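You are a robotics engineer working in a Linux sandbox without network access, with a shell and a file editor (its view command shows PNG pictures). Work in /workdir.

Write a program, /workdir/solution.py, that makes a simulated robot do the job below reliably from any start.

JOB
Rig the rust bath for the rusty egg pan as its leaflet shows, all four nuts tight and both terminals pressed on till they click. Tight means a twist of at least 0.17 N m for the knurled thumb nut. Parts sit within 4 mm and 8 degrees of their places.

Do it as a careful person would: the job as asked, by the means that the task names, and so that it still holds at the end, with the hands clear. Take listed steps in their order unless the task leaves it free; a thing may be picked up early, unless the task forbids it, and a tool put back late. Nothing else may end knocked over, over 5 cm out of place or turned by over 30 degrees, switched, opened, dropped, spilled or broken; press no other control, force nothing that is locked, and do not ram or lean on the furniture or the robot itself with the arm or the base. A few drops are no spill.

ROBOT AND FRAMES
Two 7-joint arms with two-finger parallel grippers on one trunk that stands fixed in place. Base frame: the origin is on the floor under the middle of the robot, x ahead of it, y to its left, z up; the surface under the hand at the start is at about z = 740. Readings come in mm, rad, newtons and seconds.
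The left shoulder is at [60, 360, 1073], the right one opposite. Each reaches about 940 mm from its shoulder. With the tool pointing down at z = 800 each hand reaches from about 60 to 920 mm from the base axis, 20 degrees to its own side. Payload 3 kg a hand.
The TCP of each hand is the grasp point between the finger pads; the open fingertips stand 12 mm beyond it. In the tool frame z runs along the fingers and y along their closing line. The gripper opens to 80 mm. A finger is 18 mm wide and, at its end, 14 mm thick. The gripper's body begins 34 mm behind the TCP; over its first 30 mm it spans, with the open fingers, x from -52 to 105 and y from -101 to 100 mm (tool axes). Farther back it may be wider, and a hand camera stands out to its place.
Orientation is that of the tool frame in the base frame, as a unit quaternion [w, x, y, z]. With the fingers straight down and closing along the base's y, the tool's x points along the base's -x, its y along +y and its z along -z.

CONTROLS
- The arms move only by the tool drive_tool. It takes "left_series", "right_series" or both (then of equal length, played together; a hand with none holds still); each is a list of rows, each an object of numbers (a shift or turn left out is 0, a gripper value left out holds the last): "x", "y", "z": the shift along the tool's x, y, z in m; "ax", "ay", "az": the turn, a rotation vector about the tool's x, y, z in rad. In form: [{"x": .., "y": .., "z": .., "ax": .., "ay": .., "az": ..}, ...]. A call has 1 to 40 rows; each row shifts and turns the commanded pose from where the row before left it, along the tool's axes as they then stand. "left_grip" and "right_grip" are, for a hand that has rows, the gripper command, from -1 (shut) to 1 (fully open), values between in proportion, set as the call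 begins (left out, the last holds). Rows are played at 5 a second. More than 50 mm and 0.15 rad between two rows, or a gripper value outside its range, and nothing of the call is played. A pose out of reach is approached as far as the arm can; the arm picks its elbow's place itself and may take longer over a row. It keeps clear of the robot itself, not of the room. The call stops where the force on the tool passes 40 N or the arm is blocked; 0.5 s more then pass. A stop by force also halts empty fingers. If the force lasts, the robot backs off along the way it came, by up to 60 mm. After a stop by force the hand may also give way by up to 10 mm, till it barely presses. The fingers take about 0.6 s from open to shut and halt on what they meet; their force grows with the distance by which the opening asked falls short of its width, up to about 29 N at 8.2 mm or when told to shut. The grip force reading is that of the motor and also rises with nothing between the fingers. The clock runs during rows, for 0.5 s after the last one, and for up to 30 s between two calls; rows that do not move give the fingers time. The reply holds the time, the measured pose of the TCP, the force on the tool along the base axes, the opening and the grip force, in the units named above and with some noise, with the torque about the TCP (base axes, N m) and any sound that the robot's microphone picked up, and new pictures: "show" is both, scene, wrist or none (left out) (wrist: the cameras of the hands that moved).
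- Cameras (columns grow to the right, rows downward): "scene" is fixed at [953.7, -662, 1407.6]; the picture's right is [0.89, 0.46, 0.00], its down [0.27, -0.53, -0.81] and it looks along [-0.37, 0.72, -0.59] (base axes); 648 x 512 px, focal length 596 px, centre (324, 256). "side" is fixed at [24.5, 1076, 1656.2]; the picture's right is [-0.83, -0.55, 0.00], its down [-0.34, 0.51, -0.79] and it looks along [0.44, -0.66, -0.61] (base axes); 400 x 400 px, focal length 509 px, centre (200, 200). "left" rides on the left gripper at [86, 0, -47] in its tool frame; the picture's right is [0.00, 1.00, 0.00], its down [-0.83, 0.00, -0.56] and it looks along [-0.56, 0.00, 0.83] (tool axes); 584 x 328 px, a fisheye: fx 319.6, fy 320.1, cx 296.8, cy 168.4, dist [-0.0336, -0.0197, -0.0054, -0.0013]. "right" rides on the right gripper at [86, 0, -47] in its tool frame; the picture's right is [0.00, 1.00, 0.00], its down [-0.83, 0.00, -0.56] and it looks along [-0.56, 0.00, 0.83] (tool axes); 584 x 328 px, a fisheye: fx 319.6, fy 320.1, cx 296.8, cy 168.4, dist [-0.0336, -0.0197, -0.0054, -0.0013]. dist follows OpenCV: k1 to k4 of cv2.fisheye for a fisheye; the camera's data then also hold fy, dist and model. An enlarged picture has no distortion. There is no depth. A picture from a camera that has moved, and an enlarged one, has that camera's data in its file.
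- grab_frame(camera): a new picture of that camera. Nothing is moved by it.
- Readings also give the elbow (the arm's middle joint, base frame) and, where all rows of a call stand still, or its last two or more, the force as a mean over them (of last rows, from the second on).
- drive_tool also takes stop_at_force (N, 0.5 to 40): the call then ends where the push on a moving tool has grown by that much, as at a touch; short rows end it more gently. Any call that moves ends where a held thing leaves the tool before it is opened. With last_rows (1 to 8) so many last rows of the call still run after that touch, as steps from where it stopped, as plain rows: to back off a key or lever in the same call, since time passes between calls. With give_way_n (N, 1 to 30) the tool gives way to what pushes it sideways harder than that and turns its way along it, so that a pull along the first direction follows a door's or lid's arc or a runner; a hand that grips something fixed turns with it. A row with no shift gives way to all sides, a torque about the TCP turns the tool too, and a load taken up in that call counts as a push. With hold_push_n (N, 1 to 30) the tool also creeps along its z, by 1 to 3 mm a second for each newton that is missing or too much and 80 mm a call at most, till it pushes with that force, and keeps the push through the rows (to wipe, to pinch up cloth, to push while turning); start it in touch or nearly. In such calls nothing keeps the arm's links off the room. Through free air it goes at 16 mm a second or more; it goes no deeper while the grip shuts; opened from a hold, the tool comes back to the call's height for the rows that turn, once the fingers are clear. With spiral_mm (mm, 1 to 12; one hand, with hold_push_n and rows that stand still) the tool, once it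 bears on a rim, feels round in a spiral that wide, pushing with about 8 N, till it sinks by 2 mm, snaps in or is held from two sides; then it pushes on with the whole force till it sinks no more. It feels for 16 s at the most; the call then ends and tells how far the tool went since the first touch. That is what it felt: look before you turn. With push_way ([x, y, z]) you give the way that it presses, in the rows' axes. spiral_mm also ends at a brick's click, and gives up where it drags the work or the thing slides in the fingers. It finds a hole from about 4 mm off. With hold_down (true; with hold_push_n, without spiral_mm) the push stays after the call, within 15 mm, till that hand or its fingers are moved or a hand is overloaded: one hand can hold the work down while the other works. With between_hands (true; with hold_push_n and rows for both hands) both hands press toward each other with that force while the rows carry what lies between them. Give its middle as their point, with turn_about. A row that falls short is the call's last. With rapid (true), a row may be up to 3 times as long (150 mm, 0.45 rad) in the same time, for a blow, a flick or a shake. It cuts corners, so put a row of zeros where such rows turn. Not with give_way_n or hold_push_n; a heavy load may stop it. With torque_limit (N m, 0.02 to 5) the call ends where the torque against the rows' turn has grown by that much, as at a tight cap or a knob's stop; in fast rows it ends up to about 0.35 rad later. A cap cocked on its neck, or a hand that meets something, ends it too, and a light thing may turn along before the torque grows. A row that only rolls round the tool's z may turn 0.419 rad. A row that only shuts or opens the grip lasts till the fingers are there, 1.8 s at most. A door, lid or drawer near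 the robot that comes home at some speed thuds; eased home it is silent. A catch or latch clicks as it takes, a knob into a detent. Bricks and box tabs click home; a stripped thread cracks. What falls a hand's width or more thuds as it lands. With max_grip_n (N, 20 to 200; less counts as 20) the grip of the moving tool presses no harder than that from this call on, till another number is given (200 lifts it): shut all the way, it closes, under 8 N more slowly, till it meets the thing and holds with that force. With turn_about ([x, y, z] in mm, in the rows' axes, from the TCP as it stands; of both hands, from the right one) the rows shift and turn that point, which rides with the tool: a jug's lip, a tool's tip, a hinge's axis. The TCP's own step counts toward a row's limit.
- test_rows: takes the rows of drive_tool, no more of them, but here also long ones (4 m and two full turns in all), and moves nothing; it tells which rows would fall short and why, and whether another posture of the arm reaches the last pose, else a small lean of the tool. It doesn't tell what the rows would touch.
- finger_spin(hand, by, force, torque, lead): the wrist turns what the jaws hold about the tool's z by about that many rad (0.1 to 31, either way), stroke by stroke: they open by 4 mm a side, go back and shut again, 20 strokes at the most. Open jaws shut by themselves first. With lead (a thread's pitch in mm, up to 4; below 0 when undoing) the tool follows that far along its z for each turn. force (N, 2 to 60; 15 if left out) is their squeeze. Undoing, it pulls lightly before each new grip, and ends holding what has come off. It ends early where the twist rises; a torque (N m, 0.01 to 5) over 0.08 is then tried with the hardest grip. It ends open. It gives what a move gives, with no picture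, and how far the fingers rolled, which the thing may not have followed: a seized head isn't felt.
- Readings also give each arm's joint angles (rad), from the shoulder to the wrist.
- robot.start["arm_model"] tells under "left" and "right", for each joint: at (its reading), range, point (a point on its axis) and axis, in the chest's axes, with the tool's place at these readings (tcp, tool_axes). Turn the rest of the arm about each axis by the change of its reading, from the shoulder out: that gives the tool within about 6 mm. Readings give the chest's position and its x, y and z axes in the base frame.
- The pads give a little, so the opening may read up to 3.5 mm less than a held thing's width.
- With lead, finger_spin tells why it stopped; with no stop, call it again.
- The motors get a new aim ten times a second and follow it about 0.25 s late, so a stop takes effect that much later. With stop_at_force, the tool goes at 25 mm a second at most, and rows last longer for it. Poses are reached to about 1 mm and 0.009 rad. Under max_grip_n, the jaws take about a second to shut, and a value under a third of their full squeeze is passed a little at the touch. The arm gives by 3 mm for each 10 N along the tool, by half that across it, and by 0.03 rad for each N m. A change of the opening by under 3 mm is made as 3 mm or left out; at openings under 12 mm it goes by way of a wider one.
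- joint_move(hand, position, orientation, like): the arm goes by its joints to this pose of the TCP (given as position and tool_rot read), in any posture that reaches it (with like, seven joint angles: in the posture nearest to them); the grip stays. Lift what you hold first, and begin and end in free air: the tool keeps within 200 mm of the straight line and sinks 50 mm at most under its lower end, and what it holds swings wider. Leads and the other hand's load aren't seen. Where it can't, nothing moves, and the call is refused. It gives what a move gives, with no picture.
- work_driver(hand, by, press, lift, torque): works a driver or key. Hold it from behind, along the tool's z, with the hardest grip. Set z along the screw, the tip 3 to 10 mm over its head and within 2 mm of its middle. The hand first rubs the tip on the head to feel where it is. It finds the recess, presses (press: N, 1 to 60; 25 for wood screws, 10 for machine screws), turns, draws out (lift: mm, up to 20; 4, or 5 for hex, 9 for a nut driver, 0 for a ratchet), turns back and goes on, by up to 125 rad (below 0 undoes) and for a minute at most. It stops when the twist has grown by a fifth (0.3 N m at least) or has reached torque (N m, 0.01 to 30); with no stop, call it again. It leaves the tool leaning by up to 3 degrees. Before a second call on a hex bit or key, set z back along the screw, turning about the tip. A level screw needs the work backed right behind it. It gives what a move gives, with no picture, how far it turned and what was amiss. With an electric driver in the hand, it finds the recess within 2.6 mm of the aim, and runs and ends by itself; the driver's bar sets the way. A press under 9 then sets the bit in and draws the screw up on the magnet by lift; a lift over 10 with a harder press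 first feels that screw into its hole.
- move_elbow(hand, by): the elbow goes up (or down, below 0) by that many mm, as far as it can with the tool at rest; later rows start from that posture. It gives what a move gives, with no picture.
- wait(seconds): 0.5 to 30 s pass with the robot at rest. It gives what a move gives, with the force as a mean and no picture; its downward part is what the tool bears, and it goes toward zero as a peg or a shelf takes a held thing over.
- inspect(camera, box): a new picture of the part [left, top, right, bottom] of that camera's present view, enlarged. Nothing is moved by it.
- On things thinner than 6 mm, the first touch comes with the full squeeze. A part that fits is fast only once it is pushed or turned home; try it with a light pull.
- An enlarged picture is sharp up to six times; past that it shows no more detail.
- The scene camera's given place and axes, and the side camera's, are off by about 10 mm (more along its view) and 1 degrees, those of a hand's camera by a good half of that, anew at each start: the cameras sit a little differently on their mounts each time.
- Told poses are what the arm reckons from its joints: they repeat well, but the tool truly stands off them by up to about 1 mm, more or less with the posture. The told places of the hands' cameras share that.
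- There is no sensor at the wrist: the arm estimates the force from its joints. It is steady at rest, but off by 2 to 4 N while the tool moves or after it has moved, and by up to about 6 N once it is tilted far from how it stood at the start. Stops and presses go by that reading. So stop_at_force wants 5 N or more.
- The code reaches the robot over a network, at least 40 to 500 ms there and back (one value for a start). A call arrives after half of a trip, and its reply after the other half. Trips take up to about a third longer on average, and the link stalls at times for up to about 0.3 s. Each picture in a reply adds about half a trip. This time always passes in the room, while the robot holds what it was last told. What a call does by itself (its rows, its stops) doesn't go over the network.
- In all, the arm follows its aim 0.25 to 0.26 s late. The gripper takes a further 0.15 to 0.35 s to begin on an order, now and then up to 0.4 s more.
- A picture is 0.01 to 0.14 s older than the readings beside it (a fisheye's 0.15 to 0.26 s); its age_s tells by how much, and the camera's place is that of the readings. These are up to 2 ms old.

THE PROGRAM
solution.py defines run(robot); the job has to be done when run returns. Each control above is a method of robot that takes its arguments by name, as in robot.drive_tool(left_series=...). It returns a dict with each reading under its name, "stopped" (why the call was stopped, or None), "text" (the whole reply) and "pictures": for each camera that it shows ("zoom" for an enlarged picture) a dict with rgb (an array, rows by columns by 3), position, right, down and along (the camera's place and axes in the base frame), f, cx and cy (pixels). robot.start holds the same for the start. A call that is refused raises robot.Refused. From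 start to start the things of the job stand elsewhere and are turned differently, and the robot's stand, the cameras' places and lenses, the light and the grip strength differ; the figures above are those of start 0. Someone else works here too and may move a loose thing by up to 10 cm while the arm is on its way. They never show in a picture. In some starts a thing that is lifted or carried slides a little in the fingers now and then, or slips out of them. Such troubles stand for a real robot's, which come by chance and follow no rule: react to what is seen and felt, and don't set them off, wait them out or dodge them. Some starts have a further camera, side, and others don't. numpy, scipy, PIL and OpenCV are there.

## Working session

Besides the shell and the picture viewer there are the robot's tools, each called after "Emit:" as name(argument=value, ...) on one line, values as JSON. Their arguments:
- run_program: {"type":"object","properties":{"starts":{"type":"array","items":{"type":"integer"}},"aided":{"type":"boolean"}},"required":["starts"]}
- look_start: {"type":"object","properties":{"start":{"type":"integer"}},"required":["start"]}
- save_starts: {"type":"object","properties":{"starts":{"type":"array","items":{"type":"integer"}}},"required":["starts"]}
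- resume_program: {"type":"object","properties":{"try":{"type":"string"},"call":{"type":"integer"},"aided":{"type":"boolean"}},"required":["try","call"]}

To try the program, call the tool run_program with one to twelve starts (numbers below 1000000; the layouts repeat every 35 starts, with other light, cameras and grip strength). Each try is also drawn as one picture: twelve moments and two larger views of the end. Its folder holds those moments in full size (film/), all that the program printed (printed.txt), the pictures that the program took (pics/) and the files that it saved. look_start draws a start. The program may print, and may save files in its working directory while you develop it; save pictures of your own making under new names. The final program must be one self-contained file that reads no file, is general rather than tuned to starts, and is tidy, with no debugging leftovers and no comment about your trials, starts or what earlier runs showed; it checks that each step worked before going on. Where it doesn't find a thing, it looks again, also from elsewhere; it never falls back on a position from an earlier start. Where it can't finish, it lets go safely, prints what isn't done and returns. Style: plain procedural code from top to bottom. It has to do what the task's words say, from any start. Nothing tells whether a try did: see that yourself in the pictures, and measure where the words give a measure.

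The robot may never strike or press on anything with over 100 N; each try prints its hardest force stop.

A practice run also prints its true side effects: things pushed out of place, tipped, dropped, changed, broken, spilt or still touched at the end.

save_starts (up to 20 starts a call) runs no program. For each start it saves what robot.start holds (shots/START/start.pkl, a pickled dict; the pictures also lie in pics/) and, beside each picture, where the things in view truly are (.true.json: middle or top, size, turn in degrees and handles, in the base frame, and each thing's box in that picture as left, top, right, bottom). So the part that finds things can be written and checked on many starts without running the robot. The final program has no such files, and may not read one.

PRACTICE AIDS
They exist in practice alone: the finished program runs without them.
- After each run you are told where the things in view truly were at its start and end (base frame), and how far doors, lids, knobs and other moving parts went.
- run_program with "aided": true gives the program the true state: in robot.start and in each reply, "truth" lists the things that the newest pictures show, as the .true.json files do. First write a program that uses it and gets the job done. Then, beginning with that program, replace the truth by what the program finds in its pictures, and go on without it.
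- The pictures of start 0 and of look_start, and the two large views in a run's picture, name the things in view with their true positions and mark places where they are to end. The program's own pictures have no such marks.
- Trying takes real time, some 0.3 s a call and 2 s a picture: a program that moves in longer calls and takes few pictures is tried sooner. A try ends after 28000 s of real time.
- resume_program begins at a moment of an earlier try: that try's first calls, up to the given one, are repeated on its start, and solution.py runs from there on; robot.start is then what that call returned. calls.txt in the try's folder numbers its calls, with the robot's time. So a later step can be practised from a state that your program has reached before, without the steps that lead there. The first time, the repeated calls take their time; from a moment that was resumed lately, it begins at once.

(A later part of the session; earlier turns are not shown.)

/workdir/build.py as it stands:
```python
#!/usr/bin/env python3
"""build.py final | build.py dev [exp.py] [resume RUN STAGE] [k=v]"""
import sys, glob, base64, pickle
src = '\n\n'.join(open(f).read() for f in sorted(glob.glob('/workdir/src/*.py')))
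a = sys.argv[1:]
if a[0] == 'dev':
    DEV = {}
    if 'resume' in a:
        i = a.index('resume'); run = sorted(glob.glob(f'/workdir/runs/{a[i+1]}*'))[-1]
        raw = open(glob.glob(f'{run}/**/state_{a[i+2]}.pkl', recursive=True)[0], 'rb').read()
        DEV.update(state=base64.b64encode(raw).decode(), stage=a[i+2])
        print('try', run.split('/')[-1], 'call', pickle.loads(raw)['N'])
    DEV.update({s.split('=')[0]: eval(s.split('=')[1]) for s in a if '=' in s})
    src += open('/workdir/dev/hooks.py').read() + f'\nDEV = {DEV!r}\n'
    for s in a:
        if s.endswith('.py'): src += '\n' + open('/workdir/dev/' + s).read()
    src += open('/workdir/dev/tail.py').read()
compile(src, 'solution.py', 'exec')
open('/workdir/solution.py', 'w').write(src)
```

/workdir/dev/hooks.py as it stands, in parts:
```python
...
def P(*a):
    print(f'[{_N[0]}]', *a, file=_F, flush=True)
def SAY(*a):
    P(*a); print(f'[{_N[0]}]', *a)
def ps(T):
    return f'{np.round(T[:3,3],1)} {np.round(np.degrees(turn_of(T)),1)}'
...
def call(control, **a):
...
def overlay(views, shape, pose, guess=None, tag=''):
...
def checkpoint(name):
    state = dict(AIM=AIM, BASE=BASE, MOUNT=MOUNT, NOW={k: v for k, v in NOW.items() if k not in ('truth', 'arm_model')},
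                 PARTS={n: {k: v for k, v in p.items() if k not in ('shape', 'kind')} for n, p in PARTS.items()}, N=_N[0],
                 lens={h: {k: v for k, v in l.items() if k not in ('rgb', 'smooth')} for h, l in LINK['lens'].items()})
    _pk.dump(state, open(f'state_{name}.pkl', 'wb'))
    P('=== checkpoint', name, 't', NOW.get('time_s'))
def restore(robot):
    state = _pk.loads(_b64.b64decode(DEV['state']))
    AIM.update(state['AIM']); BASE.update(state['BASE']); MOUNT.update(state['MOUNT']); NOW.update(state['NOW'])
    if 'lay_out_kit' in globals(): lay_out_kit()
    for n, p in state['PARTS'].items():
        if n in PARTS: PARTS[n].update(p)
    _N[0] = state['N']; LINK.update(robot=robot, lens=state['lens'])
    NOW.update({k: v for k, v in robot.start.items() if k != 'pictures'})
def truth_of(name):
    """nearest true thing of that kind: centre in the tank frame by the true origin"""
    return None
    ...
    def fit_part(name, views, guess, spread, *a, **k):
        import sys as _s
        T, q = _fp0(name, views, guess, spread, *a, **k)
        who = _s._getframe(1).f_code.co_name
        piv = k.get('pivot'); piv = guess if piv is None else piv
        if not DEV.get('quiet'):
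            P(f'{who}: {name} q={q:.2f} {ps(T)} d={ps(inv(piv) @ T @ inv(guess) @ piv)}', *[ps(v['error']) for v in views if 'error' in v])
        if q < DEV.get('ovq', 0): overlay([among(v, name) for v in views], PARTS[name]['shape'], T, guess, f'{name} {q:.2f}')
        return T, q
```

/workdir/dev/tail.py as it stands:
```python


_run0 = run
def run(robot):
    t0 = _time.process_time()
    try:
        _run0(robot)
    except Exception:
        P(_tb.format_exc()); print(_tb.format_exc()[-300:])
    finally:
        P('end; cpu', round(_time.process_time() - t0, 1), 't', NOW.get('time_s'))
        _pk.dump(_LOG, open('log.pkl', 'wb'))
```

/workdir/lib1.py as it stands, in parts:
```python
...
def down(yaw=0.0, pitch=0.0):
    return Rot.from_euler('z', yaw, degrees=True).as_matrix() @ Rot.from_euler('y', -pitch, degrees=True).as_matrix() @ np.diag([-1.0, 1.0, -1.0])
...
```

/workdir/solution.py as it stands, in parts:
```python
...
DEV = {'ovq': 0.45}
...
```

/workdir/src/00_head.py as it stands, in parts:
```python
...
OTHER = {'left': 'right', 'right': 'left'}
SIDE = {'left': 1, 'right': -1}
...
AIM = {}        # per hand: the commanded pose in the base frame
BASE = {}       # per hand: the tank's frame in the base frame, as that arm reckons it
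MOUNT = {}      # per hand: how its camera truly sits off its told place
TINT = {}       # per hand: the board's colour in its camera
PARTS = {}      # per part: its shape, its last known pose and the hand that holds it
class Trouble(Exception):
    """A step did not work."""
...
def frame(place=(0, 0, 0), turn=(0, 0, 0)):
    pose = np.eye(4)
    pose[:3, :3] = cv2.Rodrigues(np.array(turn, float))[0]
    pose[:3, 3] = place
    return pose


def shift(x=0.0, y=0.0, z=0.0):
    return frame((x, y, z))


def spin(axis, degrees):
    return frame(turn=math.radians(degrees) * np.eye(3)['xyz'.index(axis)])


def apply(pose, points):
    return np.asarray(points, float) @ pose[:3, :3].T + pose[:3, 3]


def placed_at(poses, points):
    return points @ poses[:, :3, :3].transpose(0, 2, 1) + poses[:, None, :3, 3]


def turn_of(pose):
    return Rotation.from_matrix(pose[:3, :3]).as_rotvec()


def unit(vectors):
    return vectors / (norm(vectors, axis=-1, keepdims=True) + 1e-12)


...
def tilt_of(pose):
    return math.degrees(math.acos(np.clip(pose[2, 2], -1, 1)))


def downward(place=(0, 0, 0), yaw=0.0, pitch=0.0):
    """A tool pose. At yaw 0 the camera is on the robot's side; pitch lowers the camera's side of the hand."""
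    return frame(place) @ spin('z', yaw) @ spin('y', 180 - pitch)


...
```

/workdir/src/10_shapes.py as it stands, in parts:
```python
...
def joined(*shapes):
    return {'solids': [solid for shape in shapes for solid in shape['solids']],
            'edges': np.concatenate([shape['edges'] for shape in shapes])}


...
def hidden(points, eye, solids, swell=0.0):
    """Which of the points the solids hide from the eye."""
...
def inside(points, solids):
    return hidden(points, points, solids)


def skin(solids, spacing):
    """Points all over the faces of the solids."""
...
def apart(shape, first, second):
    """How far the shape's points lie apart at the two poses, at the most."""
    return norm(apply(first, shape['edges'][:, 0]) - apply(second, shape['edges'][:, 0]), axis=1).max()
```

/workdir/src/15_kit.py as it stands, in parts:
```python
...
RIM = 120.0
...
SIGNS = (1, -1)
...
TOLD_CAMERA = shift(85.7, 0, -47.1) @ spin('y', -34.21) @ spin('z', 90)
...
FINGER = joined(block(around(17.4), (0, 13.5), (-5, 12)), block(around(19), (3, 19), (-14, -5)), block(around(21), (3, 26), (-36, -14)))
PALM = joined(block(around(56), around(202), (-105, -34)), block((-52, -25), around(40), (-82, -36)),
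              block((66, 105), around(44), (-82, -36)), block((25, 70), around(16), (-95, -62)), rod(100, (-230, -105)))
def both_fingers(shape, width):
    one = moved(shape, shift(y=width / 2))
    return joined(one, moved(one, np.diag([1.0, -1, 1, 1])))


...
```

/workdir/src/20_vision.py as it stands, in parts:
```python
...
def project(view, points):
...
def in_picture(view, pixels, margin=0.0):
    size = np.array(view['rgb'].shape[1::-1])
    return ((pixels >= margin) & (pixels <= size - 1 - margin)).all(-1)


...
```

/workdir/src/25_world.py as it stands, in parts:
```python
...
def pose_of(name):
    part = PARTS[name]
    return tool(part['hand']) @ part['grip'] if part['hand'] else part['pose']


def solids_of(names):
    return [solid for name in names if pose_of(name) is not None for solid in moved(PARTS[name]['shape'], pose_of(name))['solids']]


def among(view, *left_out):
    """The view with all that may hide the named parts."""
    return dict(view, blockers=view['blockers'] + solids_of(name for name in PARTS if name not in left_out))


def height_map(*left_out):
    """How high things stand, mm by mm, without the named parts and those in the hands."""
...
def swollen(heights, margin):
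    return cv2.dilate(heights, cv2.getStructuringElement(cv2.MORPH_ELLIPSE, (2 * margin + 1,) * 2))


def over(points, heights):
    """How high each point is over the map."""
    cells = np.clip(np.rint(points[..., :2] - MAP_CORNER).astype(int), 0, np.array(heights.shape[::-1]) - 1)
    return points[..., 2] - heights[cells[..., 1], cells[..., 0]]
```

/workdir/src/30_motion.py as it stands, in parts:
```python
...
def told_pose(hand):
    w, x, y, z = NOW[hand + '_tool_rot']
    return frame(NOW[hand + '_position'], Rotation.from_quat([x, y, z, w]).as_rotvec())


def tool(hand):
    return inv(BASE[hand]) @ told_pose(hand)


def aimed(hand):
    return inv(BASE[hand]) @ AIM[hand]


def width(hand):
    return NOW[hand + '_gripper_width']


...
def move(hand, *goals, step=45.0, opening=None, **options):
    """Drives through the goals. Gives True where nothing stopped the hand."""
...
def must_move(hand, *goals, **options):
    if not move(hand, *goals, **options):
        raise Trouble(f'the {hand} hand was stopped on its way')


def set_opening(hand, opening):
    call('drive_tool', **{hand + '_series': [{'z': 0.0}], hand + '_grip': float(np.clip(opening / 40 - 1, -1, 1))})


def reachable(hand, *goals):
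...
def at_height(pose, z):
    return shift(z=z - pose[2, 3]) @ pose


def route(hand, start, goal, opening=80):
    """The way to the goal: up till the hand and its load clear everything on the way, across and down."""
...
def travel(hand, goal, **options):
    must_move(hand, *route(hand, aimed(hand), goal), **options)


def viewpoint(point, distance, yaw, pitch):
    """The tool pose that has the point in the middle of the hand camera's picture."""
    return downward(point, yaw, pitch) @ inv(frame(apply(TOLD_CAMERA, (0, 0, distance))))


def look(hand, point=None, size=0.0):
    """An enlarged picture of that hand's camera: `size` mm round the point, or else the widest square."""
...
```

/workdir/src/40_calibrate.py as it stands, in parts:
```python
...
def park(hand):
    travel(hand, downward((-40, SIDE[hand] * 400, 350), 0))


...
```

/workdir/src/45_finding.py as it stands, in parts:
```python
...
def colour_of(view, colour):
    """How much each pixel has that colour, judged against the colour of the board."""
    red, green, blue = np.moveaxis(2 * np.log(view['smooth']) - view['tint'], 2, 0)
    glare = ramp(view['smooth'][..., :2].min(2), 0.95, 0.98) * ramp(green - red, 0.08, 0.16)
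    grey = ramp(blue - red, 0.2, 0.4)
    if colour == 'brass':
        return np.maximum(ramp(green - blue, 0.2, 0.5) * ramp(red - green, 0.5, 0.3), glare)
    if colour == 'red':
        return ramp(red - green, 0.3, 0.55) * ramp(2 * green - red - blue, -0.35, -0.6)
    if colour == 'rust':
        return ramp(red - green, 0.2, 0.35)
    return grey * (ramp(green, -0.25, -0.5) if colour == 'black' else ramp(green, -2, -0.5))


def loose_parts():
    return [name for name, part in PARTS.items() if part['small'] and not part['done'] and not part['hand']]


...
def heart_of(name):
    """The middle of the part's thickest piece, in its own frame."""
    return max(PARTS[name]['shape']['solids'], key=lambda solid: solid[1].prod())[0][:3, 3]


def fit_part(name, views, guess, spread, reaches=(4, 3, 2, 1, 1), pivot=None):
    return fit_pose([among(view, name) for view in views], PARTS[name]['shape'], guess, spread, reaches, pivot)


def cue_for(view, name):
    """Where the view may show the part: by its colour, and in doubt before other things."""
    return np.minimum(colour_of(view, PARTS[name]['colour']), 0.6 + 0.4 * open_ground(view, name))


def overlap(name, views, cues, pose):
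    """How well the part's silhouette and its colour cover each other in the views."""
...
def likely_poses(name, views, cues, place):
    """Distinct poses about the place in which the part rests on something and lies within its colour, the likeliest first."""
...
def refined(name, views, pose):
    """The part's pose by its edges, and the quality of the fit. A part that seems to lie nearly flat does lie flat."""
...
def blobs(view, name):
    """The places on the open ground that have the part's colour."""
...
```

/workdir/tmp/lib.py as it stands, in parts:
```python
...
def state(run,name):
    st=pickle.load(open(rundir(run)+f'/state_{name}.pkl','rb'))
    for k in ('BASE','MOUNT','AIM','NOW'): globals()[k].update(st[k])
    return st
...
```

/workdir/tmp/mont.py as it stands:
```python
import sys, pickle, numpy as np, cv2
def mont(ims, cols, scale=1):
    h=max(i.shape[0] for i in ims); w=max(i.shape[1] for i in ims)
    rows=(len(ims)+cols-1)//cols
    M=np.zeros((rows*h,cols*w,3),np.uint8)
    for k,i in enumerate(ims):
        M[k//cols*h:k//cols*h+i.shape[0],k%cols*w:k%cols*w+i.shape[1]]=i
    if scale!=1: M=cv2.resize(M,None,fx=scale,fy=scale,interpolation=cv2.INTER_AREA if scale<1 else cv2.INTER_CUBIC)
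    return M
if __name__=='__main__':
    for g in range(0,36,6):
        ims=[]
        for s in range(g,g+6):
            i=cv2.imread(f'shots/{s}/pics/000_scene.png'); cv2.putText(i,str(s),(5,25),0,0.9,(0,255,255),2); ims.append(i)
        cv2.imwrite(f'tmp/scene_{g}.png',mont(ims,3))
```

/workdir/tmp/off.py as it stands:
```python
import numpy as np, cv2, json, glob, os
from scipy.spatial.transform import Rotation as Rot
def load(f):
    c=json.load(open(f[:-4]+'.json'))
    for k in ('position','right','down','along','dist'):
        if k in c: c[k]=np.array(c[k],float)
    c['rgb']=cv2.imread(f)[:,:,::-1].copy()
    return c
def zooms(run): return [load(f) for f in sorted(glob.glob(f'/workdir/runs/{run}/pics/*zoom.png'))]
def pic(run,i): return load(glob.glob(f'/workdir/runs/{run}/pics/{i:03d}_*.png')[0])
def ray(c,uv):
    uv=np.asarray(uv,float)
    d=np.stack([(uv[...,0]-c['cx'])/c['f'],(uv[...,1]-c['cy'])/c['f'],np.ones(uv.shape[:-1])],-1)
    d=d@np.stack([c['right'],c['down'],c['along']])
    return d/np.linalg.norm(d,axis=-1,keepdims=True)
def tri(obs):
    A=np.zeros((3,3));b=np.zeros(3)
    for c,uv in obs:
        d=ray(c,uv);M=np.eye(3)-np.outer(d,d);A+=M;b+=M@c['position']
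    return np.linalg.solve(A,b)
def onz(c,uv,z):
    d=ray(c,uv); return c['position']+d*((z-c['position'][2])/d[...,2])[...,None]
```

View /workdir/tmp/a.png

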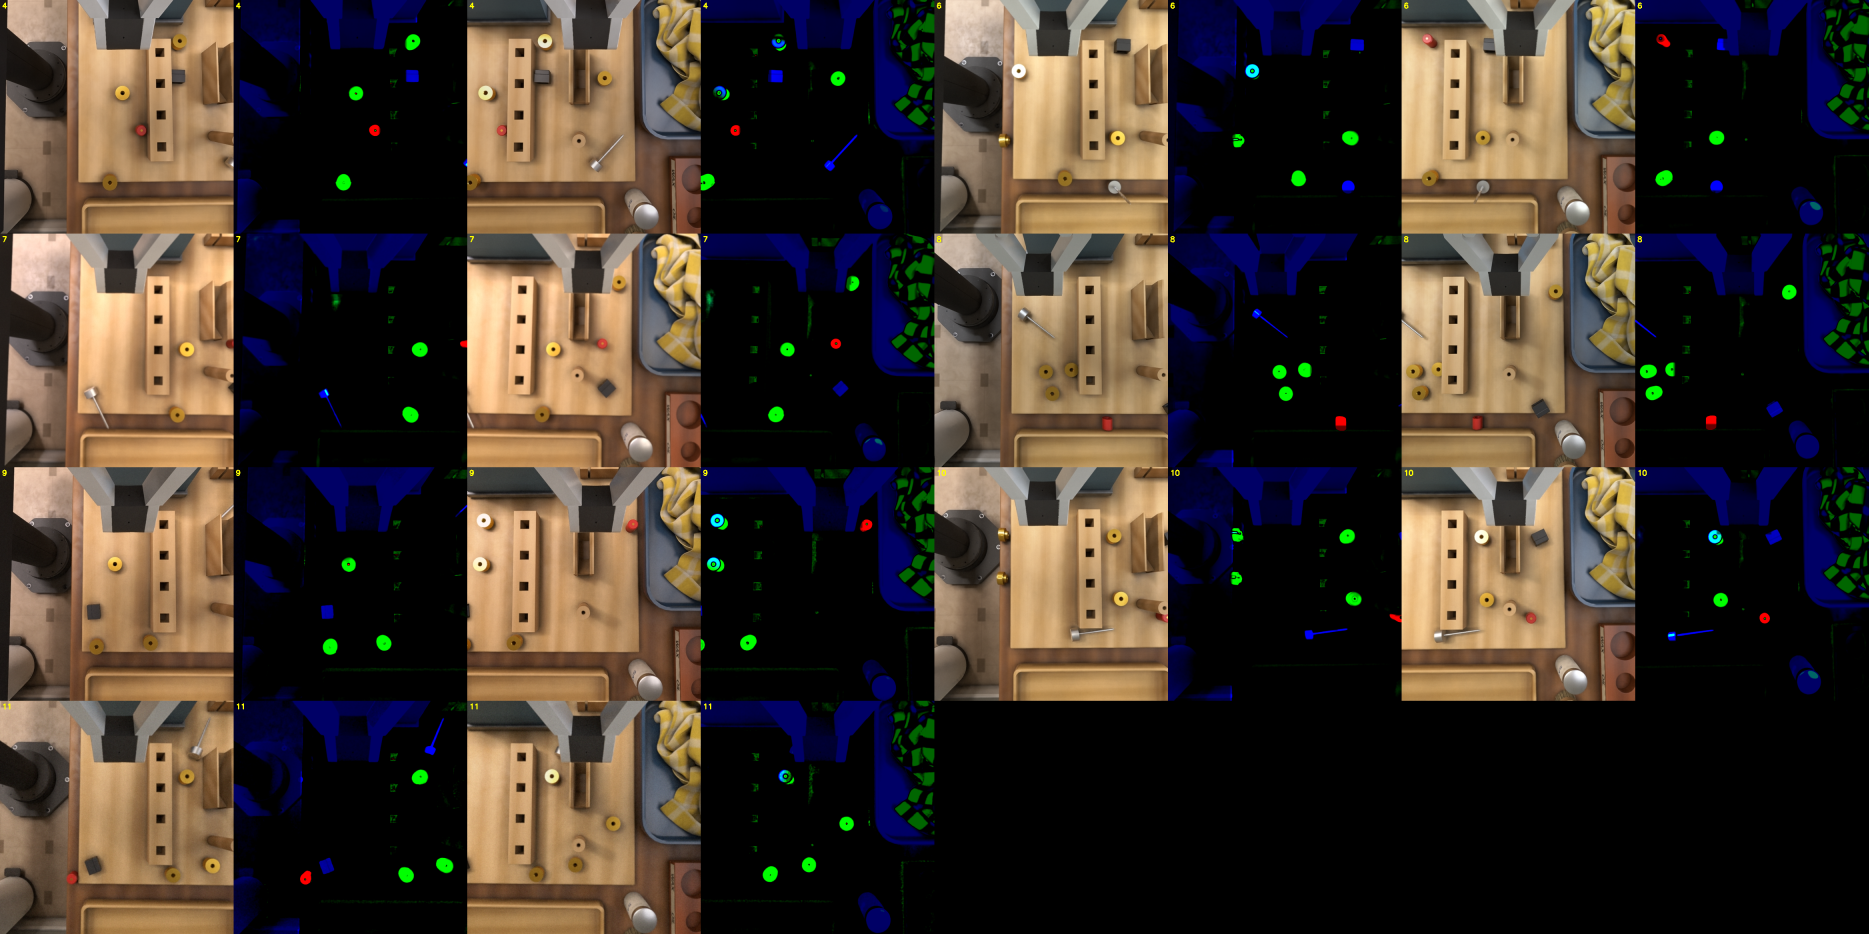

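```bash
cd /workdir && sed -i "s/glare = ramp(view\['smooth'\]\[..., :2\].min(2), 0.95, 0.98) \* ramp(green - red, 0.08, 0.16)/glare = ramp(view['smooth'][..., :2].min(2), 0.88, 0.93) * ramp(green - red, 0.12, 0.18)/" src/45_finding.py && git mv src/50_large.py tmp/old_large.py 2>/dev/null || mv src/50_large.py tmp/old_large.py
cat > src/50_planning.py <<'E'
# ---------------------------------------------------------------- choosing grips and places

GAP = 12.0
CLOSING = {'x': [spin('z', 90)], 'y': [np.eye(4)], 'z': [spin('x', 90), spin('x', -90)]}
RANDOM = np.random.default_rng(0)


def turned(pose, count, rest=np.eye(4)):
    return np.array([pose @ spin('z', 360 * k / count) @ rest for k in range(count)])


def awkwardness(hand, poses, size, heights):
    """For each tool pose: how slanted the hand is and how near it comes to things; infinite where it can't be."""
    lean, roll = np.degrees(np.arccos(np.clip(-poses[:, 2, 2], -1, 1))), np.abs(poses[:, 2, 1])
    yaw = np.arctan2(-poses[:, 0, 1], poses[:, 1, 1]) + SIDE[hand] * math.radians(60)
    costs = (lean / 45) ** 2 + 4 * roll - 0.3 * np.cos(yaw) + RANDOM.uniform(0.3, 0.4, len(poses))
    costs[(lean > 92) | (roll > 0.25)] = np.inf
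    fingers = both_fingers(FINGER, size)['solids'] + both_fingers(FINGER, size + GAP)['solids']
    for points, extra in ((skin(fingers, 6), 0), (skin(PALM['solids'], 14), 4)):
        maps = [(swollen(heights, margin + extra), above + extra, fine) for margin, above, fine in ((1, 1, np.inf), (3, 2, 2), (7, 2.5, 0.7))]
        for some in np.array_split(np.flatnonzero(np.isfinite(costs)), len(poses) // 500 + 1):
            placed = placed_at(poses[some], points)
            costs[some] += sum(np.where(over(placed, wider).min(1) < above, fine, 0) for wider, above, fine in maps)
    return costs


def first_reachable(hand, poses, costs, missed):
    """The index of the cheapest pose that the hand can get to, or None. Poses out of reach are noted in `missed`."""
    for index in np.argsort(costs)[:np.isfinite(costs).sum()]:
        pose = poses[index]
        if any(norm(turn_of(inv(other) @ pose)) < 0.3 and norm(other[:3, 3] - pose[:3, 3]) < 25 for other in missed):
            continue
        if reachable(hand, *route(hand, aimed(hand), pose)):
            return index
        missed.append(pose)
    return None


def holds_of(name):
    """The ways to pinch the part, each with its width and a cost for being off the middle of the pads."""
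    body = skin(PARTS[name]['shape']['solids'], 3)
    found = []
    for height, axis, size in PARTS[name]['pinches']:
        hand = joined(both_fingers(FINGER, size + 1), PALM)['solids']
        for closing, angle, back, side in itertools.product(CLOSING[axis], range(0, 360, 10), (0, 4, 7), (0, -4, 4)):
            hold = shift(z=height) @ closing @ spin('y', angle) @ shift(side, 0, -back)
            if not inside(apply(inv(hold), body), hand).any():
                found.append((hold, size, (back / 8) ** 2 + (side / 4) ** 2))
    return found


def places_for(name):
    """Where the part may go next, from the seat to a mere roomy spot: its poses there and the holds that will do."""
    part = PARTS[name]
    yield turned(part['seat'], part['turns']), [(part['hold'], part['width'], 0)], True
    holds, body = holds_of(name), skin(part['shape']['solids'], 4)
    if apart(part['shape'], part['pose'], part['stand']) > 40 or tilt_of(part['pose']) > 10:
        yield turned(part['stand'], 36 if part['small'] else part['turns']), holds, False
    heights = swollen(height_map(name), 6)
    lying = [spin(axis, 90 * sign) for axis in ('y' if part['turns'] > 4 else 'yx') for sign in SIGNS]
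    for sides, spot in itertools.product(([np.eye(4)], lying) if part['stand'] is POST_TOP else (lying,), ROOMY_SPOTS):
        sides = [side @ frame(-heart_of(name)) for side in sides]
        poses = np.concatenate([turned(frame(spot) @ shift(z=-apply(side, body)[:, 2].min()), 18, side) for side in sides])
        if norm(apply(part['pose'], heart_of(name)) - spot) > 40:
            yield poses[over(placed_at(poses, body), heights).min(1) > -0.5], holds, False


def costs_of(hand, poses, holds, heights):
    """The tool poses for each hold on each of the part's poses, and their awkwardness."""
    tools = poses[None] @ np.array([hold for hold, _, _ in holds])[:, None]
    sizes, costs = np.array([size for _, size, _ in holds]), np.zeros(tools.shape[:2])
    for size in set(sizes):
        costs[sizes == size] = awkwardness(hand, tools[sizes == size].reshape(-1, 4, 4), size, heights).reshape(-1, len(poses))
    return tools, costs


def plan(name):
    """How the part is to be taken: the hold, its width, the poses that it can then go to and whether those are its seat."""
    part = PARTS[name]
    hand, heights, missed = part['taker'], height_map(name), []
    twins = turned(part['pose'], part['turns'])
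    known = {}
    for targets, holds, is_seat in places_for(name):
        if is_seat not in known:
            known[is_seat] = costs_of(hand, twins, holds, heights)
        picks, pick_costs = known[is_seat]
        usable = np.flatnonzero(np.isfinite(pick_costs.min(1)))
        if not len(usable) or not len(targets):
            continue
        puts, put_costs = costs_of(hand, targets, [holds[k] for k in usable], heights)
        totals = pick_costs.min(1)[usable] + put_costs.min(1) + [holds[k][2] for k in usable]
        for row in np.argsort(totals)[:np.isfinite(totals).sum()]:
            twin = first_reachable(hand, picks[usable[row]], pick_costs[usable[row]], missed)
            if twin is not None and first_reachable(hand, puts[row], put_costs[row], missed) is not None:
                part['pose'] = twins[twin]
                return *holds[usable[row]][:2], targets, is_seat
    raise Trouble(f'the {hand} hand has no way to take the {name}')


def easiest(name, targets):
    """Of the poses for the held part, the one that suits the hand best."""
    hand = PARTS[name]['hand']
    poses = targets @ inv(PARTS[name]['grip'])
    best = first_reachable(hand, poses, awkwardness(hand, poses, PARTS[name]['size'], height_map()), [])
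    if best is None:
        raise Trouble(f'the {name} cannot be set down as it is held')
    return targets[best]
E
cat > src/55_locating.py <<'E'
# ---------------------------------------------------------------- looking for the parts

def middle_and_size(name, pose):
    points = apply(pose, PARTS[name]['shape']['edges'][:, 0])
    return (points.min(0) + points.max(0)) / 2, norm(np.ptp(points, axis=0))


def look_at(hand, name, pose):
    middle, size = middle_and_size(name, pose)
    return look(hand, middle, size + 50)


def close_ups(hand, name, pose):
    """Two pictures from different sides of the place where the part is thought to be."""
    place = apply(pose, heart_of(name))
    size = 2 * norm(PARTS[name]['shape']['edges'][:, 0] - heart_of(name), axis=1).max() + 40
    park(OTHER[hand])
    poses = np.array([viewpoint(place, max(190, size) + more, yaw, pitch)
                      for more in (0, 50, 110, 180) for yaw in range(0, 360, 20) for pitch in (0, -16)])
    eyes = (poses @ TOLD_CAMERA)[:, :3, 3]
    ways = unit(eyes - place)
    marks = place + [[x, y, 4] for x in (-9, 0, 9) for y in (-9, 0, 9)]
    others = solids_of(other for other in PARTS if other != name and other not in loose_parts())
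    covered = hidden(np.tile(marks, (len(poses), 1)), np.repeat(eyes, len(marks), axis=0), others, 3).reshape(len(poses), -1).mean(1)
    costs = awkwardness(hand, poses, 80 - GAP, swollen(height_map(name), 10) + 15) + norm(eyes - place, axis=1) / 60 + 8 * covered
    views, missed = [], []
    for _ in range(2):
        best = first_reachable(hand, poses, costs, missed)
        if best is None:
            raise Trouble(f'the {hand} hand cannot get a view of the {name}')
        travel(hand, poses[best], opening=80)
        views.append(look(hand, place, size))
        costs = costs + 12 * np.abs(ways @ ways[best] - 0.65)
    return views


def survey(yaws):
    """Pictures of all the board from above."""
    views = []
    for hand in ('left', 'right'):
        park(OTHER[hand])
        for x, y in ((-90, 140), (160, 140), (160, 290), (-90, 290)):
            poses = np.array([viewpoint((x, SIDE[hand] * y, 0), 380, -SIDE[hand] * yaw, pitch) for pitch in (-32, -18, 0) for yaw in yaws])
            best = first_reachable(hand, poses, np.arange(len(poses)), [])
            if best is not None:
                travel(hand, poses[best], opening=80)
                views.append(look(hand))
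    return views


def sightings(name, views):
    """Rough poses of what looks like the part in the views, the likeliest first."""
    scored = []
    for view in views:
        for place in blobs(view, name):
            cues = [cue_for(view, name)]
            pose = likely_poses(name, [view], cues, place)[0]
            scored.append((overlap(name, [view], cues, pose) * (1 if in_picture(view, project(view, place), 25) else 0.5), pose))
    found = []
    for score, pose in sorted(scored, key=lambda entry: -entry[0]):
        if score > 0.15 and all(norm(apply(pose, heart_of(name)) - apply(other, heart_of(name))) > 19 for other in found):
            found.append(pose)
    return found


def guesses_for(name):
    """Where to look for the part: where it was last, then wherever a survey shows its like. Notes the other loose parts too."""
    if PARTS[name]['pose'] is not None:
        yield PARTS[name]['pose']
    for yaws in ((90, 140, 30), (20, 160, 90)):
        views, seen = survey(yaws), {}
        for other in [name] + [loose for loose in loose_parts() if loose != name]:
            kind = other.rstrip(' 1234')
            if kind not in seen:
                seen[kind] = sightings(other, views)
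                if other == name:
                    guesses = seen[kind][:5]
            PARTS[other]['pose'] = seen[kind].pop(0) if seen[kind] else None
        yield from guesses
    yield PARTS[name]['stand']


def examine(name, guess, other_hand):
    """Looks closely at a small or strayed part. Gives its pose, or None where it isn't there."""
    part = PARTS[name]
    place = apply(guess, heart_of(name))
    part['taker'] = 'left' if (place[1] > 60) != other_hand else 'right'
    views = close_ups(part['taker'], name, guess)
    if norm(guess[:3, 3] - part['stand'][:3, 3]) < 6:
        pose, quality = refined(name, views, guess)
        return pose if quality > 0.35 and tilt_of(pose) < 10 else None
    pose, cover, quality = search_pose(name, views, place)
    if norm(apply(pose, heart_of(name)) - place) > 14 and cover > 0.3:
        pose, cover, quality = search_pose(name, close_ups(part['taker'], name, pose), apply(pose, heart_of(name)))
    return pose if cover > 0.3 and quality > 0.35 else None


def check_rack(name):
    """Looks at a large part's rack. Gives its pose, or None where it isn't there."""
    part = PARTS[name]
    middle, size = middle_and_size(name, part['stand'])
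    travel(part['taker'], viewpoint(middle, max(1.15 * size, 230), 0, -10), opening=80)
    pose, quality = fit_part(name, [look_at(part['taker'], name, part['stand'])], part['stand'],
                             (3, 3, 0.4, *part['sway'], 0.04), (6, 4, 3, 2, 1, 1))
    return pose if quality > 0.35 else None


def locate(name, other_hand):
    part = PARTS[name]
    for guess in guesses_for(name):
        pose = examine(name, guess, other_hand)
        if pose is not None:
            break
    else:
        part['pose'] = None
        raise Trouble(f'the {name} was not found')
    part['pose'] = pose
    for other in loose_parts():
        if other != name and PARTS[other]['pose'] is not None and norm(
                apply(PARTS[other]['pose'], heart_of(other)) - apply(pose, heart_of(name))) < 13:
            PARTS[other]['pose'] = None


def measure_post():
    post = PARTS['post']
    pose, quality = fit_part('post', close_ups('right', 'post', POST_TOP), POST_TOP, (2, 2, 1, 0, 0, 0))
    if quality > 0.35:
        post['pose'] = pose
E
cat > src/60_handling.py <<'E'
# ---------------------------------------------------------------- taking parts and setting them down

def take(name, hold, size):
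    part = PARTS[name]
    hand = part['taker']
    travel(hand, shift(z=35) @ part['pose'] @ hold, opening=size + (GAP if part['pinches'] else 20))
    pivot = frame(apply(part['pose'], heart_of(name))) if part['small'] else part['pose']
    pose, quality = fit_part(name, [look(hand)], part['pose'], (0.8, 0.8, 0.2, *np.divide(part['sway'], 3), 0.015), pivot=pivot)
    if quality < 0.25:
        raise Trouble(f'the {name} is no longer where it was')
    goal = pose @ hold
    must_move(hand, shift(z=25) @ goal, goal, step=8, stop_at_force=10)
    set_opening(hand, 0)
    if abs(width(hand) - size) > 2.5:
        raise Trouble(f'the {name} is not between the fingers')
    miss = (inv(tool(hand)) @ goal)[:3, 3] * [1, 0, 1]
    part.update(hand=hand, size=size, grip=frame(miss) @ inv(hold), pose=pose)
    must_move(hand, frame(45 * (pose[:3, 2] if tilt_of(pose) < 10 else np.array([0, 0, 1]))) @ aimed(hand), step=15)


def let_go(name, gap):
    part = PARTS[name]
    hand, pose = part['hand'], pose_of(name)
    set_opening(hand, width(hand) + gap)
    part.update(hand=None, pose=pose)
    must_move(hand, shift(z=60) @ aimed(hand), step=15)


def regauge(name):
    """Measures with the hand's own camera how the held part sits in the fingers."""
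    part = PARTS[name]
    now = tool(part['hand'])
    pivot = now @ frame(apply(part['grip'], heart_of(name)))
    pose, quality = fit_part(name, [look(part['hand'])], pose_of(name), (1, 0.2, 0.7, 0.002, 0.02, 0.002), pivot=pivot)
    if quality > 0.3:
        part['grip'] = inv(now) @ pose


def put_down(name, targets):
    """Sets the held part down at one of the poses, feeling about where it should sink into something and does not."""
    part = PARTS[name]
    hand = part['hand']
    target = easiest(name, targets)
    if norm(target[:2, 3] - POST_TOP[:2, 3]) < 1:
        target = PARTS['post']['pose'] @ inv(POST_TOP) @ target
    points = apply(target, skin(part['shape']['solids'], 4))
    above = 8 - min(0, over(points, height_map()).min())
    travel(hand, shift(z=above) @ target @ inv(part['grip']))
    regauge(name)
    goal = target @ inv(part['grip'])
    across = np.append(unit(goal[:2, 1]), 0)
    for along, aside in ((0, 0), (3, 0), (-3, 0), (0, 3), (0, -3), (6, 0), (-6, 0), (3, 3), (-3, 3), (3, -3), (-3, -3)):
        off = frame(along * np.cross(across, (0, 0, 1)) + aside * across)
        must_move(hand, shift(z=above) @ off @ goal, step=10)
        move(hand, shift(z=-2) @ off @ goal, step=4, stop_at_force=7)
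        if tool(hand)[2, 3] < goal[2, 3] + 4:
            return let_go(name, GAP)
        must_move(hand, at_height(aimed(hand), goal[2, 3] + above), step=10)
    raise Trouble(f'the {name} does not go down where it is to stand')


# ---------------------------------------------------------------- seating parts on the tank

def registered(view):
    """The view with the arm's error taken out, by where it shows the tank."""
    tank, _ = fit_part('tank', [view], np.eye(4), (0.8, 0.8, 0.8, 0, 0, 0.003), (2.5, 1.5, 1, 1), shift(z=RIM))
    return dict(view, pose=inv(tank) @ view['pose'], error=inv(tank))


def watch_tank(hand):
    """Puts the idle hand where its camera sees the work on the tank."""
    for yaw in (65, 80, 95):
        goal = viewpoint((0, 0, 185), 400, -SIDE[hand] * yaw, 25)
        if norm(aimed(hand)[:3, 3] - goal[:3, 3]) < 5:
            return
        if reachable(hand, *route(hand, aimed(hand), goal)):
            return travel(hand, goal, opening=80)
    raise Trouble(f'the {hand} hand cannot get a view of the tank')


def work_views(name, hand):
    """The working hand's picture and, for a large part, the idle hand's."""
    views = [look(hand)] + ([] if PARTS[name]['small'] else [look_at(OTHER[hand], name, pose_of(name))])
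    return [registered(view) for view in views]


def gauge(name):
    """Measures how the held part sits in the fingers. Gives the views and the arm's error against the tank."""
    part = PARTS[name]
    views = work_views(name, part['hand'])
    true_tool = views[0]['error'] @ tool(part['hand'])
    spread = (1.5, 0.3, 1, 0.004, 0.03, 0.004) if part['small'] else (3, 0.4, 3, 0.004, 0.05, 0.004)
    pose, quality = fit_part(name, views, true_tool @ part['grip'], spread, pivot=true_tool)
    part['grip'] = inv(true_tool) @ pose
    return views, views[0]['error']


def refit(name, views):
    """Measures anew where a seated part stands in its play. Gives how it is off its seat."""
    part = PARTS[name]
    pose, quality = fit_part(name, views, part['pose'], (0.5, 0.5, 0.2, 0.006, 0.006, 0.01), (3, 2, 1, 1))
    if quality > 0.3:
        part['pose'] = pose
    return part['pose'] @ inv(part['seat'])


def way_in(name, seat, views):
    """The poses that the part has to pass, from just over its seat down."""
    part = PARTS[name]
    if part['base']:
        seat = frame(apply(refit(part['base'], views), seat[:3, 3]) - seat[:3, 3]) @ seat
    hover = shift(z=part['entry']) @ seat
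    if name != 'bridge':
        return [hover, seat]
    hover = shift(*apply(refit('pan', views), (0, 0, 188))[:2]) @ hover
    return [hover, shift(z=-25) @ hover, shift(z=25) @ seat, seat]


def line_up(name, seat):
    """Brings the held part over its seat. Gives the tool's goals from there down."""
    part = PARTS[name]
    hand = part['hand']
    for _ in range(4):
        views, error = gauge(name)
        poses = [inv(error) @ pose for pose in way_in(name, seat, views)]
        off = apart(part['shape'], pose_of(name), at_height(poses[0], pose_of(name)[2, 3]))
        must_move(hand, poses[0] @ inv(part['grip']), step=10)
        if off < 4:
            break
    steady = aimed(hand)
    steady[:3, 3] = -tool(hand)[:3, :3] @ part['grip'][:3, 3]
    return [frame(pose[:3, 3]) @ steady for pose in poses]


def lower_onto(name, seat, proud):
    """Lowers the held part till it is in its seat, but for `proud` mm."""
    part = PARTS[name]
    hand = part['hand']
    travel(hand, shift(z=part['entry'] + 5) @ seat @ inv(part['grip']))
    for force in (8, 14, 14, 18, 18):
        goals = line_up(name, seat)
        move(hand, *goals[:-1], shift(z=-2.5) @ goals[-1], step=4, stop_at_force=force)
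        _, error = gauge(name)
        if apart(part['shape'], error @ pose_of(name), shift(z=proud) @ seat) < (5 if not proud else 2.5):
            return
        must_move(hand, at_height(aimed(hand), goals[0][2, 3]), step=10)
    raise Trouble(f'the {name} does not go down onto its seat')


def screw_down(name):
    part = PARTS[name]
    hand, grip = part['hand'], part['grip']
    for _ in range(6):
        reply = call('finger_spin', hand=hand, by=31, force=15, torque=0.27, lead=1.0)
        AIM[hand] = told_pose(hand)
        if 'rose to the torque' in reply['text']:
            return


def press_on(name):
    hand = PARTS[name]['hand']
    reply = call('drive_tool', **{hand + '_series': [{'z': 0.0}] * 15}, hold_push_n=28)
    AIM[hand] = told_pose(hand)


def seat_part(name, seat):
    part = PARTS[name]
    hand = part['hand']
    if 'nut' in name:
        lower_onto(name, seat, 5.5)
        screw_down(name)
    elif 'cap' in name:
        lower_onto(name, seat, 5)
        press_on(name)
    else:
        lower_onto(name, seat, 0)
    let_go(name, 6)
    part['pose'], quality = fit_part(name, work_views(name, hand), seat, (1.5, 1.5, 1, 0.02, 0.02, 0.02))
    part['done'] = True
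E
cat > dev/e6.py <<'E'
def run(robot):
    restore(robot)
    measure_post()
    checkpoint('post')
    for name in loose_parts():
        part=PARTS[name]
        try:
            locate(name,False)
            t=_time.process_time(); hold,size,targets,is_seat=plan(name)
            P('PLAN',name,part['taker'],'size',size,'seat' if is_seat else ps(targets[0]),'pick',ps(part['pose']@hold),'lean',round(180-tilt_of(part['pose']@hold)),f'{_time.process_time()-t:.1f}s')
        except Trouble as e: SAY('TROUBLE',name,e)
    checkpoint('located')
E
python3 - <<'E'
s=open('/workdir/dev/hooks.py').read()
s=s.replace("state = dict(AIM=AIM, BASE=BASE, MOUNT=MOUNT,","state = dict(AIM=AIM, BASE=BASE, MOUNT=MOUNT, TINT=TINT,")
s=s.replace("""        if n in PARTS: PARTS[n].update(p)
""","""        if n in PARTS:
            PARTS[n].update({k: p[k] for k in ('pose', 'hand', 'grip', 'size', 'done', 'taker') if k in p})
            if 'seated' in p: PARTS[n]['done'] = p['seated']
    TINT.update(state.get('TINT') or DEV['tint'])
""")
s=s.replace("""        if not DEV.get('quiet'):
""","""        if who == 'refined' and _s._getframe(2).f_code.co_name != 'examine' or name == 'tank': return T, q
        if not DEV.get('quiet'):
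""")
s+='''
_sp0 = search_pose
def search_pose(name, views, place):
    T, c, q = _sp0(name, views, place)
    P(f'search: {name} cover={c:.2f} q={q:.2f} heart={np.round(apply(T, heart_of(name)), 1)} axis={np.round(T[:3, 2], 2)} from={np.round(place)}')
    if DEV.get('ovs', 1): overlay([among(v, name) for v in views], PARTS[name]['shape'], T, None, f'{name} c{c:.2f} q{q:.2f}')
    _pk.dump(dict(name=name, place=place, result=T, poses={n: (p['pose'], p['done']) for n, p in PARTS.items()},
                  views=[dict({k: x for k, x in v.items() if k != 'smooth'}, rgb=cv2.imencode('.png', v['rgb'])[1]) for v in views]), open(f'search_{_N[0]:04d}.pkl', 'wb'))
    return T, c, q
_si0 = sightings
def sightings(name, views):
    r = _si0(name, views)
    P('sightings', name, *[np.round(apply(T, heart_of(name))) for T in r])
    return r
'''
open('/workdir/dev/hooks.py','w').write(s)
s=open('/workdir/build.py').read()
s=s.replace("""        print('try',""","""        if 'TINT' not in pickle.loads(raw):
            g = {}; exec(open('/workdir/tmp/lib.py').read(), g); r = a[i+1]
            g['state'](r, 'tank'); g['lay_out_kit'](); S = g['shots'](r); ns = sorted(S)
            DEV['tint'] = {h: [float(t) for t in g['board_tint'](h, [g['getview'](S, n) for n in k])] for h, k in (('left', ns[:4]), ('right', ns[4:8]))}
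        print('try',""")
open('/workdir/build.py','w').write(s)
E
./build.py dev e6.py resume 015_start4 links
```

```text
try 015_start4 call 270
```

Emit:
resume_program(try="015_start4", call=270)

```text
start 4: the program ran to its end; ended at 689 s after 97 calls; force stops 0; side effects: none; picture: runs/016_start4/film.png
truly, at the start (base frame, mm): plastic screen middle [608.0, 55.0, 814.0], turned -90.0 degrees; plastic screen middle [663.0, 55.0, 814.0], turned -90.0 degrees; steel anode middle [495.0, -130.0, 825.0], turned -90.0 degrees; steel anode middle [495.0, -185.0, 825.0], turned -90.0 degrees; steel anode middle [495.0, -240.0, 825.0], turned -90.0 degrees; steel anode middle [495.0, -295.0, 825.0], turned -90.0 degrees; rusty egg pan middle [600.0, -170.0, 840.0], turned -90.0 degrees; wooden bridge middle [587.0, 330.0, 772.0], turned -90.0 degrees; short copper link middle [380.0, 330.0, 767.0], turned -90.0 degrees; short copper link middle [428.0, 330.0, 767.0], turned -90.0 degrees; long copper link middle [476.0, 330.0, 767.0], turned -90.0 degrees; copper terminal link middle [524.0, 330.0, 775.0], turned -90.0 degrees; stem thermometer middle [653.0, -305.0, 764.0], turned -43.0 degrees; knurled thumb nut middle [536.0, -103.0, 760.0], turned -104.0 degrees; knurled thumb nut middle [429.0, -199.0, 760.0], turned -156.0 degrees; knurled thumb nut middle [405.0, -360.0, 760.0], turned 73.0 degrees
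truly, at the end (base frame, mm): plastic screen middle [427.0, 55.0, 828.0], turned -90.0 degrees; plastic screen middle [493.0, 55.0, 828.0], turned -90.0 degrees; steel anode middle [518.0, 145.0, 839.0], turned -90.0 degrees; steel anode middle [403.0, 145.0, 839.0], turned -90.0 degrees; steel anode middle [518.0, -35.0, 839.0], turned -90.0 degrees; steel anode middle [402.0, -35.0, 839.0], turned -90.0 degrees; rusty egg pan middle [460.0, 55.0, 854.0], turned -90.0 degrees; wooden bridge middle [461.0, 54.0, 878.0], turned -90.0 degrees; short copper link middle [461.0, 144.0, 899.0], turned 0.0 degrees; short copper link middle [460.0, -36.0, 899.0], turned 0.0 degrees; long copper link middle [519.0, 54.0, 902.0], turned -90.0 degrees; copper terminal link middle [403.0, 54.0, 910.0], turned -90.0 degrees; stem thermometer middle [653.0, -305.0, 764.0], turned -43.0 degrees; knurled thumb nut middle [536.0, -103.0, 760.0], turned -104.0 degrees; knurled thumb nut middle [429.0, -199.0, 760.0], turned -156.0 degrees; knurled thumb nut middle [405.0, -360.0, 760.0], turned 73.0 degrees
[317] TROUBLE thermometer the right hand has no way to take the thermometer
[351] TROUBLE nut 4 the right hand has no way to take the nut 4
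[358] TROUBLE black cap the right hand has no way to take the black cap
```

```bash
cd /workdir && cut -c1-260 runs/016_start4/log.txt && cat tmp/ov.py && python3 tmp/ov.py 016_start4 7 0.42 0 999
```

```text
[277] measure_post: post q=0.81 [ 139.8 -334.2   71.5] [0. 0. 0.] d=[-0.2  0.8  1.5] [0. 0. 0.]
[277] === checkpoint post t 489.1
[303] sightings thermometer [  69. -222.   10.] [ 167. -386.   11.] [  74. -159.   11.]
[303] sightings nut 1 [ -56. -415.   11.] [ -30. -253.    5.] [ 185. -229.    5.] [  75. -159.   10.]
[303] sightings black cap [  70. -222.   12.]
[303] sightings red cap [   3. -322.   10.]
[310] search: thermometer cover=0.35 q=0.30 heart=[  69.9 -222.3    9.5] axis=[ 0.03 -0.36 -0.93] from=[  69. -222.   10.]
[317] search: thermometer cover=0.49 q=0.74 heart=[ 169.6 -383.9   10.8] axis=[-0.67 -0.74  0.  ] from=[ 167. -386.   11.]
[317] TROUBLE thermometer the right hand has no way to take the thermometer
[324] search: nut 1 cover=0.77 q=0.73 heart=[ -55.1 -414.2    9.8] axis=[-0. -0.  1.] from=[ -56. -415.   11.]
[326] PLAN nut 1 right size 25.5 seat pick [ -55.1 -414.2   15.3] [-114.6  138.8    0. ] lean 0 0.4s
[333] search: nut 2 cover=0.91 q=0.59 heart=[ -30.9 -253.2    9.4] axis=[ 0. -0.  1.] from=[ -30. -253.    5.]
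[335] PLAN nut 2 right size 25.5 seat pick [ -30.9 -253.2   14.9] [-62.1 168.9   0. ] lean 0 0.4s
[342] search: nut 3 cover=0.87 q=0.72 heart=[ 185.8 -226.2   10. ] axis=[-0. -0.  1.] from=[ 185. -229.    5.]
[344] PLAN nut 3 right size 25.5 [ 140. -335.   70.] [0. 0. 0.] pick [ 187.  -226.1   16.9] [   7.1 -169.9    0.6] lean 10 2.8s
[351] search: nut 4 cover=0.91 q=0.64 heart=[  75.9 -157.2    9.4] axis=[ 0. -0.  1.] from=[  75. -159.   10.]
[351] TROUBLE nut 4 the right hand has no way to take the nut 4
[358] search: black cap cover=0.78 q=0.60 heart=[  71.2 -222.5    7.2] axis=[ 0.  1. -0.] from=[  70. -222.   12.]
[358] TROUBLE black cap the right hand has no way to take the black cap
[365] search: red cap cover=0.79 q=0.67 heart=[   1.3 -321.5    9.8] axis=[-0.  0.  1.] from=[   3. -322.   10.]
[367] PLAN red cap right size 19 [ 140. -335.   70.] [0. 0. 0.] pick [  -2.6 -321.8   18.6] [ -8.1 179.8  -0. ] lean 0 2.9s
[367] === checkpoint located t 682.2
[367] end; cpu 66.3 t 682.2
# usage: ov.py run cols scale [from to | pattern]   montage of overlays -> tmp/a.png
import sys,glob,os,cv2; sys.path.insert(0,'/workdir/tmp')
from mont import mont
run=sorted(glob.glob('/workdir/runs/'+('*' if sys.argv[1]=='last' else sys.argv[1]+'*')))[-1]
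fs=sorted(glob.glob(run+'/**/ov_*.jpg',recursive=True))
if len(sys.argv)>5: fs=[f for f in fs if int(sys.argv[4])<=int(os.path.basename(f).split('_')[1])<=int(sys.argv[5])]
elif len(sys.argv)>4: fs=[f for f in fs if str(int(os.path.basename(f).split('_')[1])) in sys.argv[4].split(',')]
cv2.imwrite('/workdir/tmp/a.png',mont([cv2.imread(f) for f in fs],int(sys.argv[2]),float(sys.argv[3]))); print(run,len(fs))
/workdir/runs/016_start4 16
```

View /workdir/tmp/a.png

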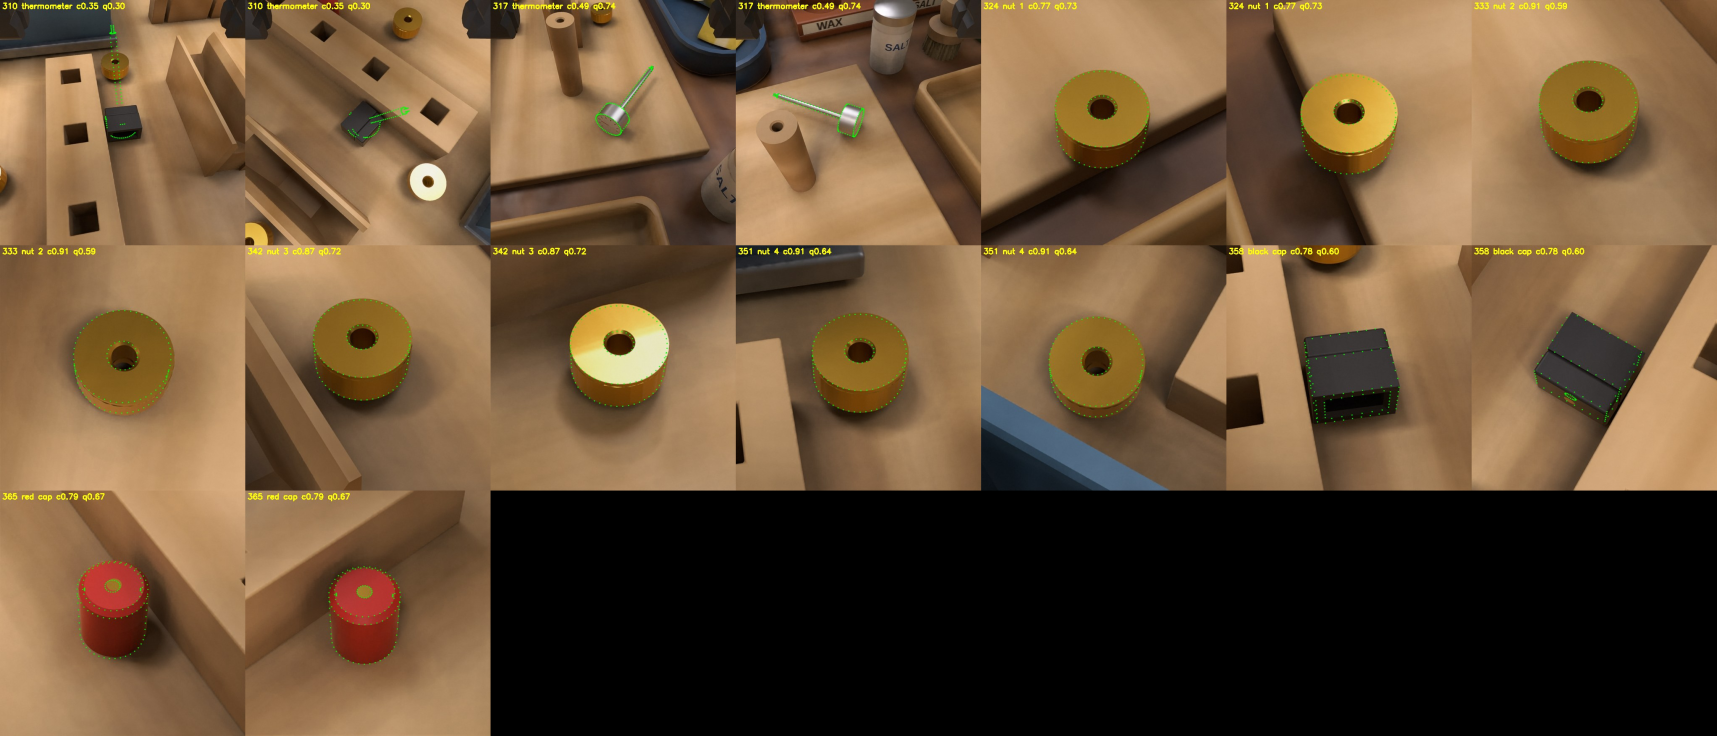

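```bash
cd /workdir
cat > dev/e7.py <<'E'
def run(robot):
    restore(robot)
    p=np.array([60,-60,330.])
    for yaw,w in ((0,30),(180,30),(90,30)):
        travel('right',downward(p,yaw),opening=w)
        travel('left',viewpoint(p+[0,0,55],380,-90,56))
        v=look('left',p+[0,0,55],300)
        _pk.dump((dict(v,smooth=None),tool('right'),width('right')),open(f'hand_{yaw}.pkl','wb'))
E
./build.py dev e7.py resume 015_start4 links
```

```text
try 015_start4 call 270
```

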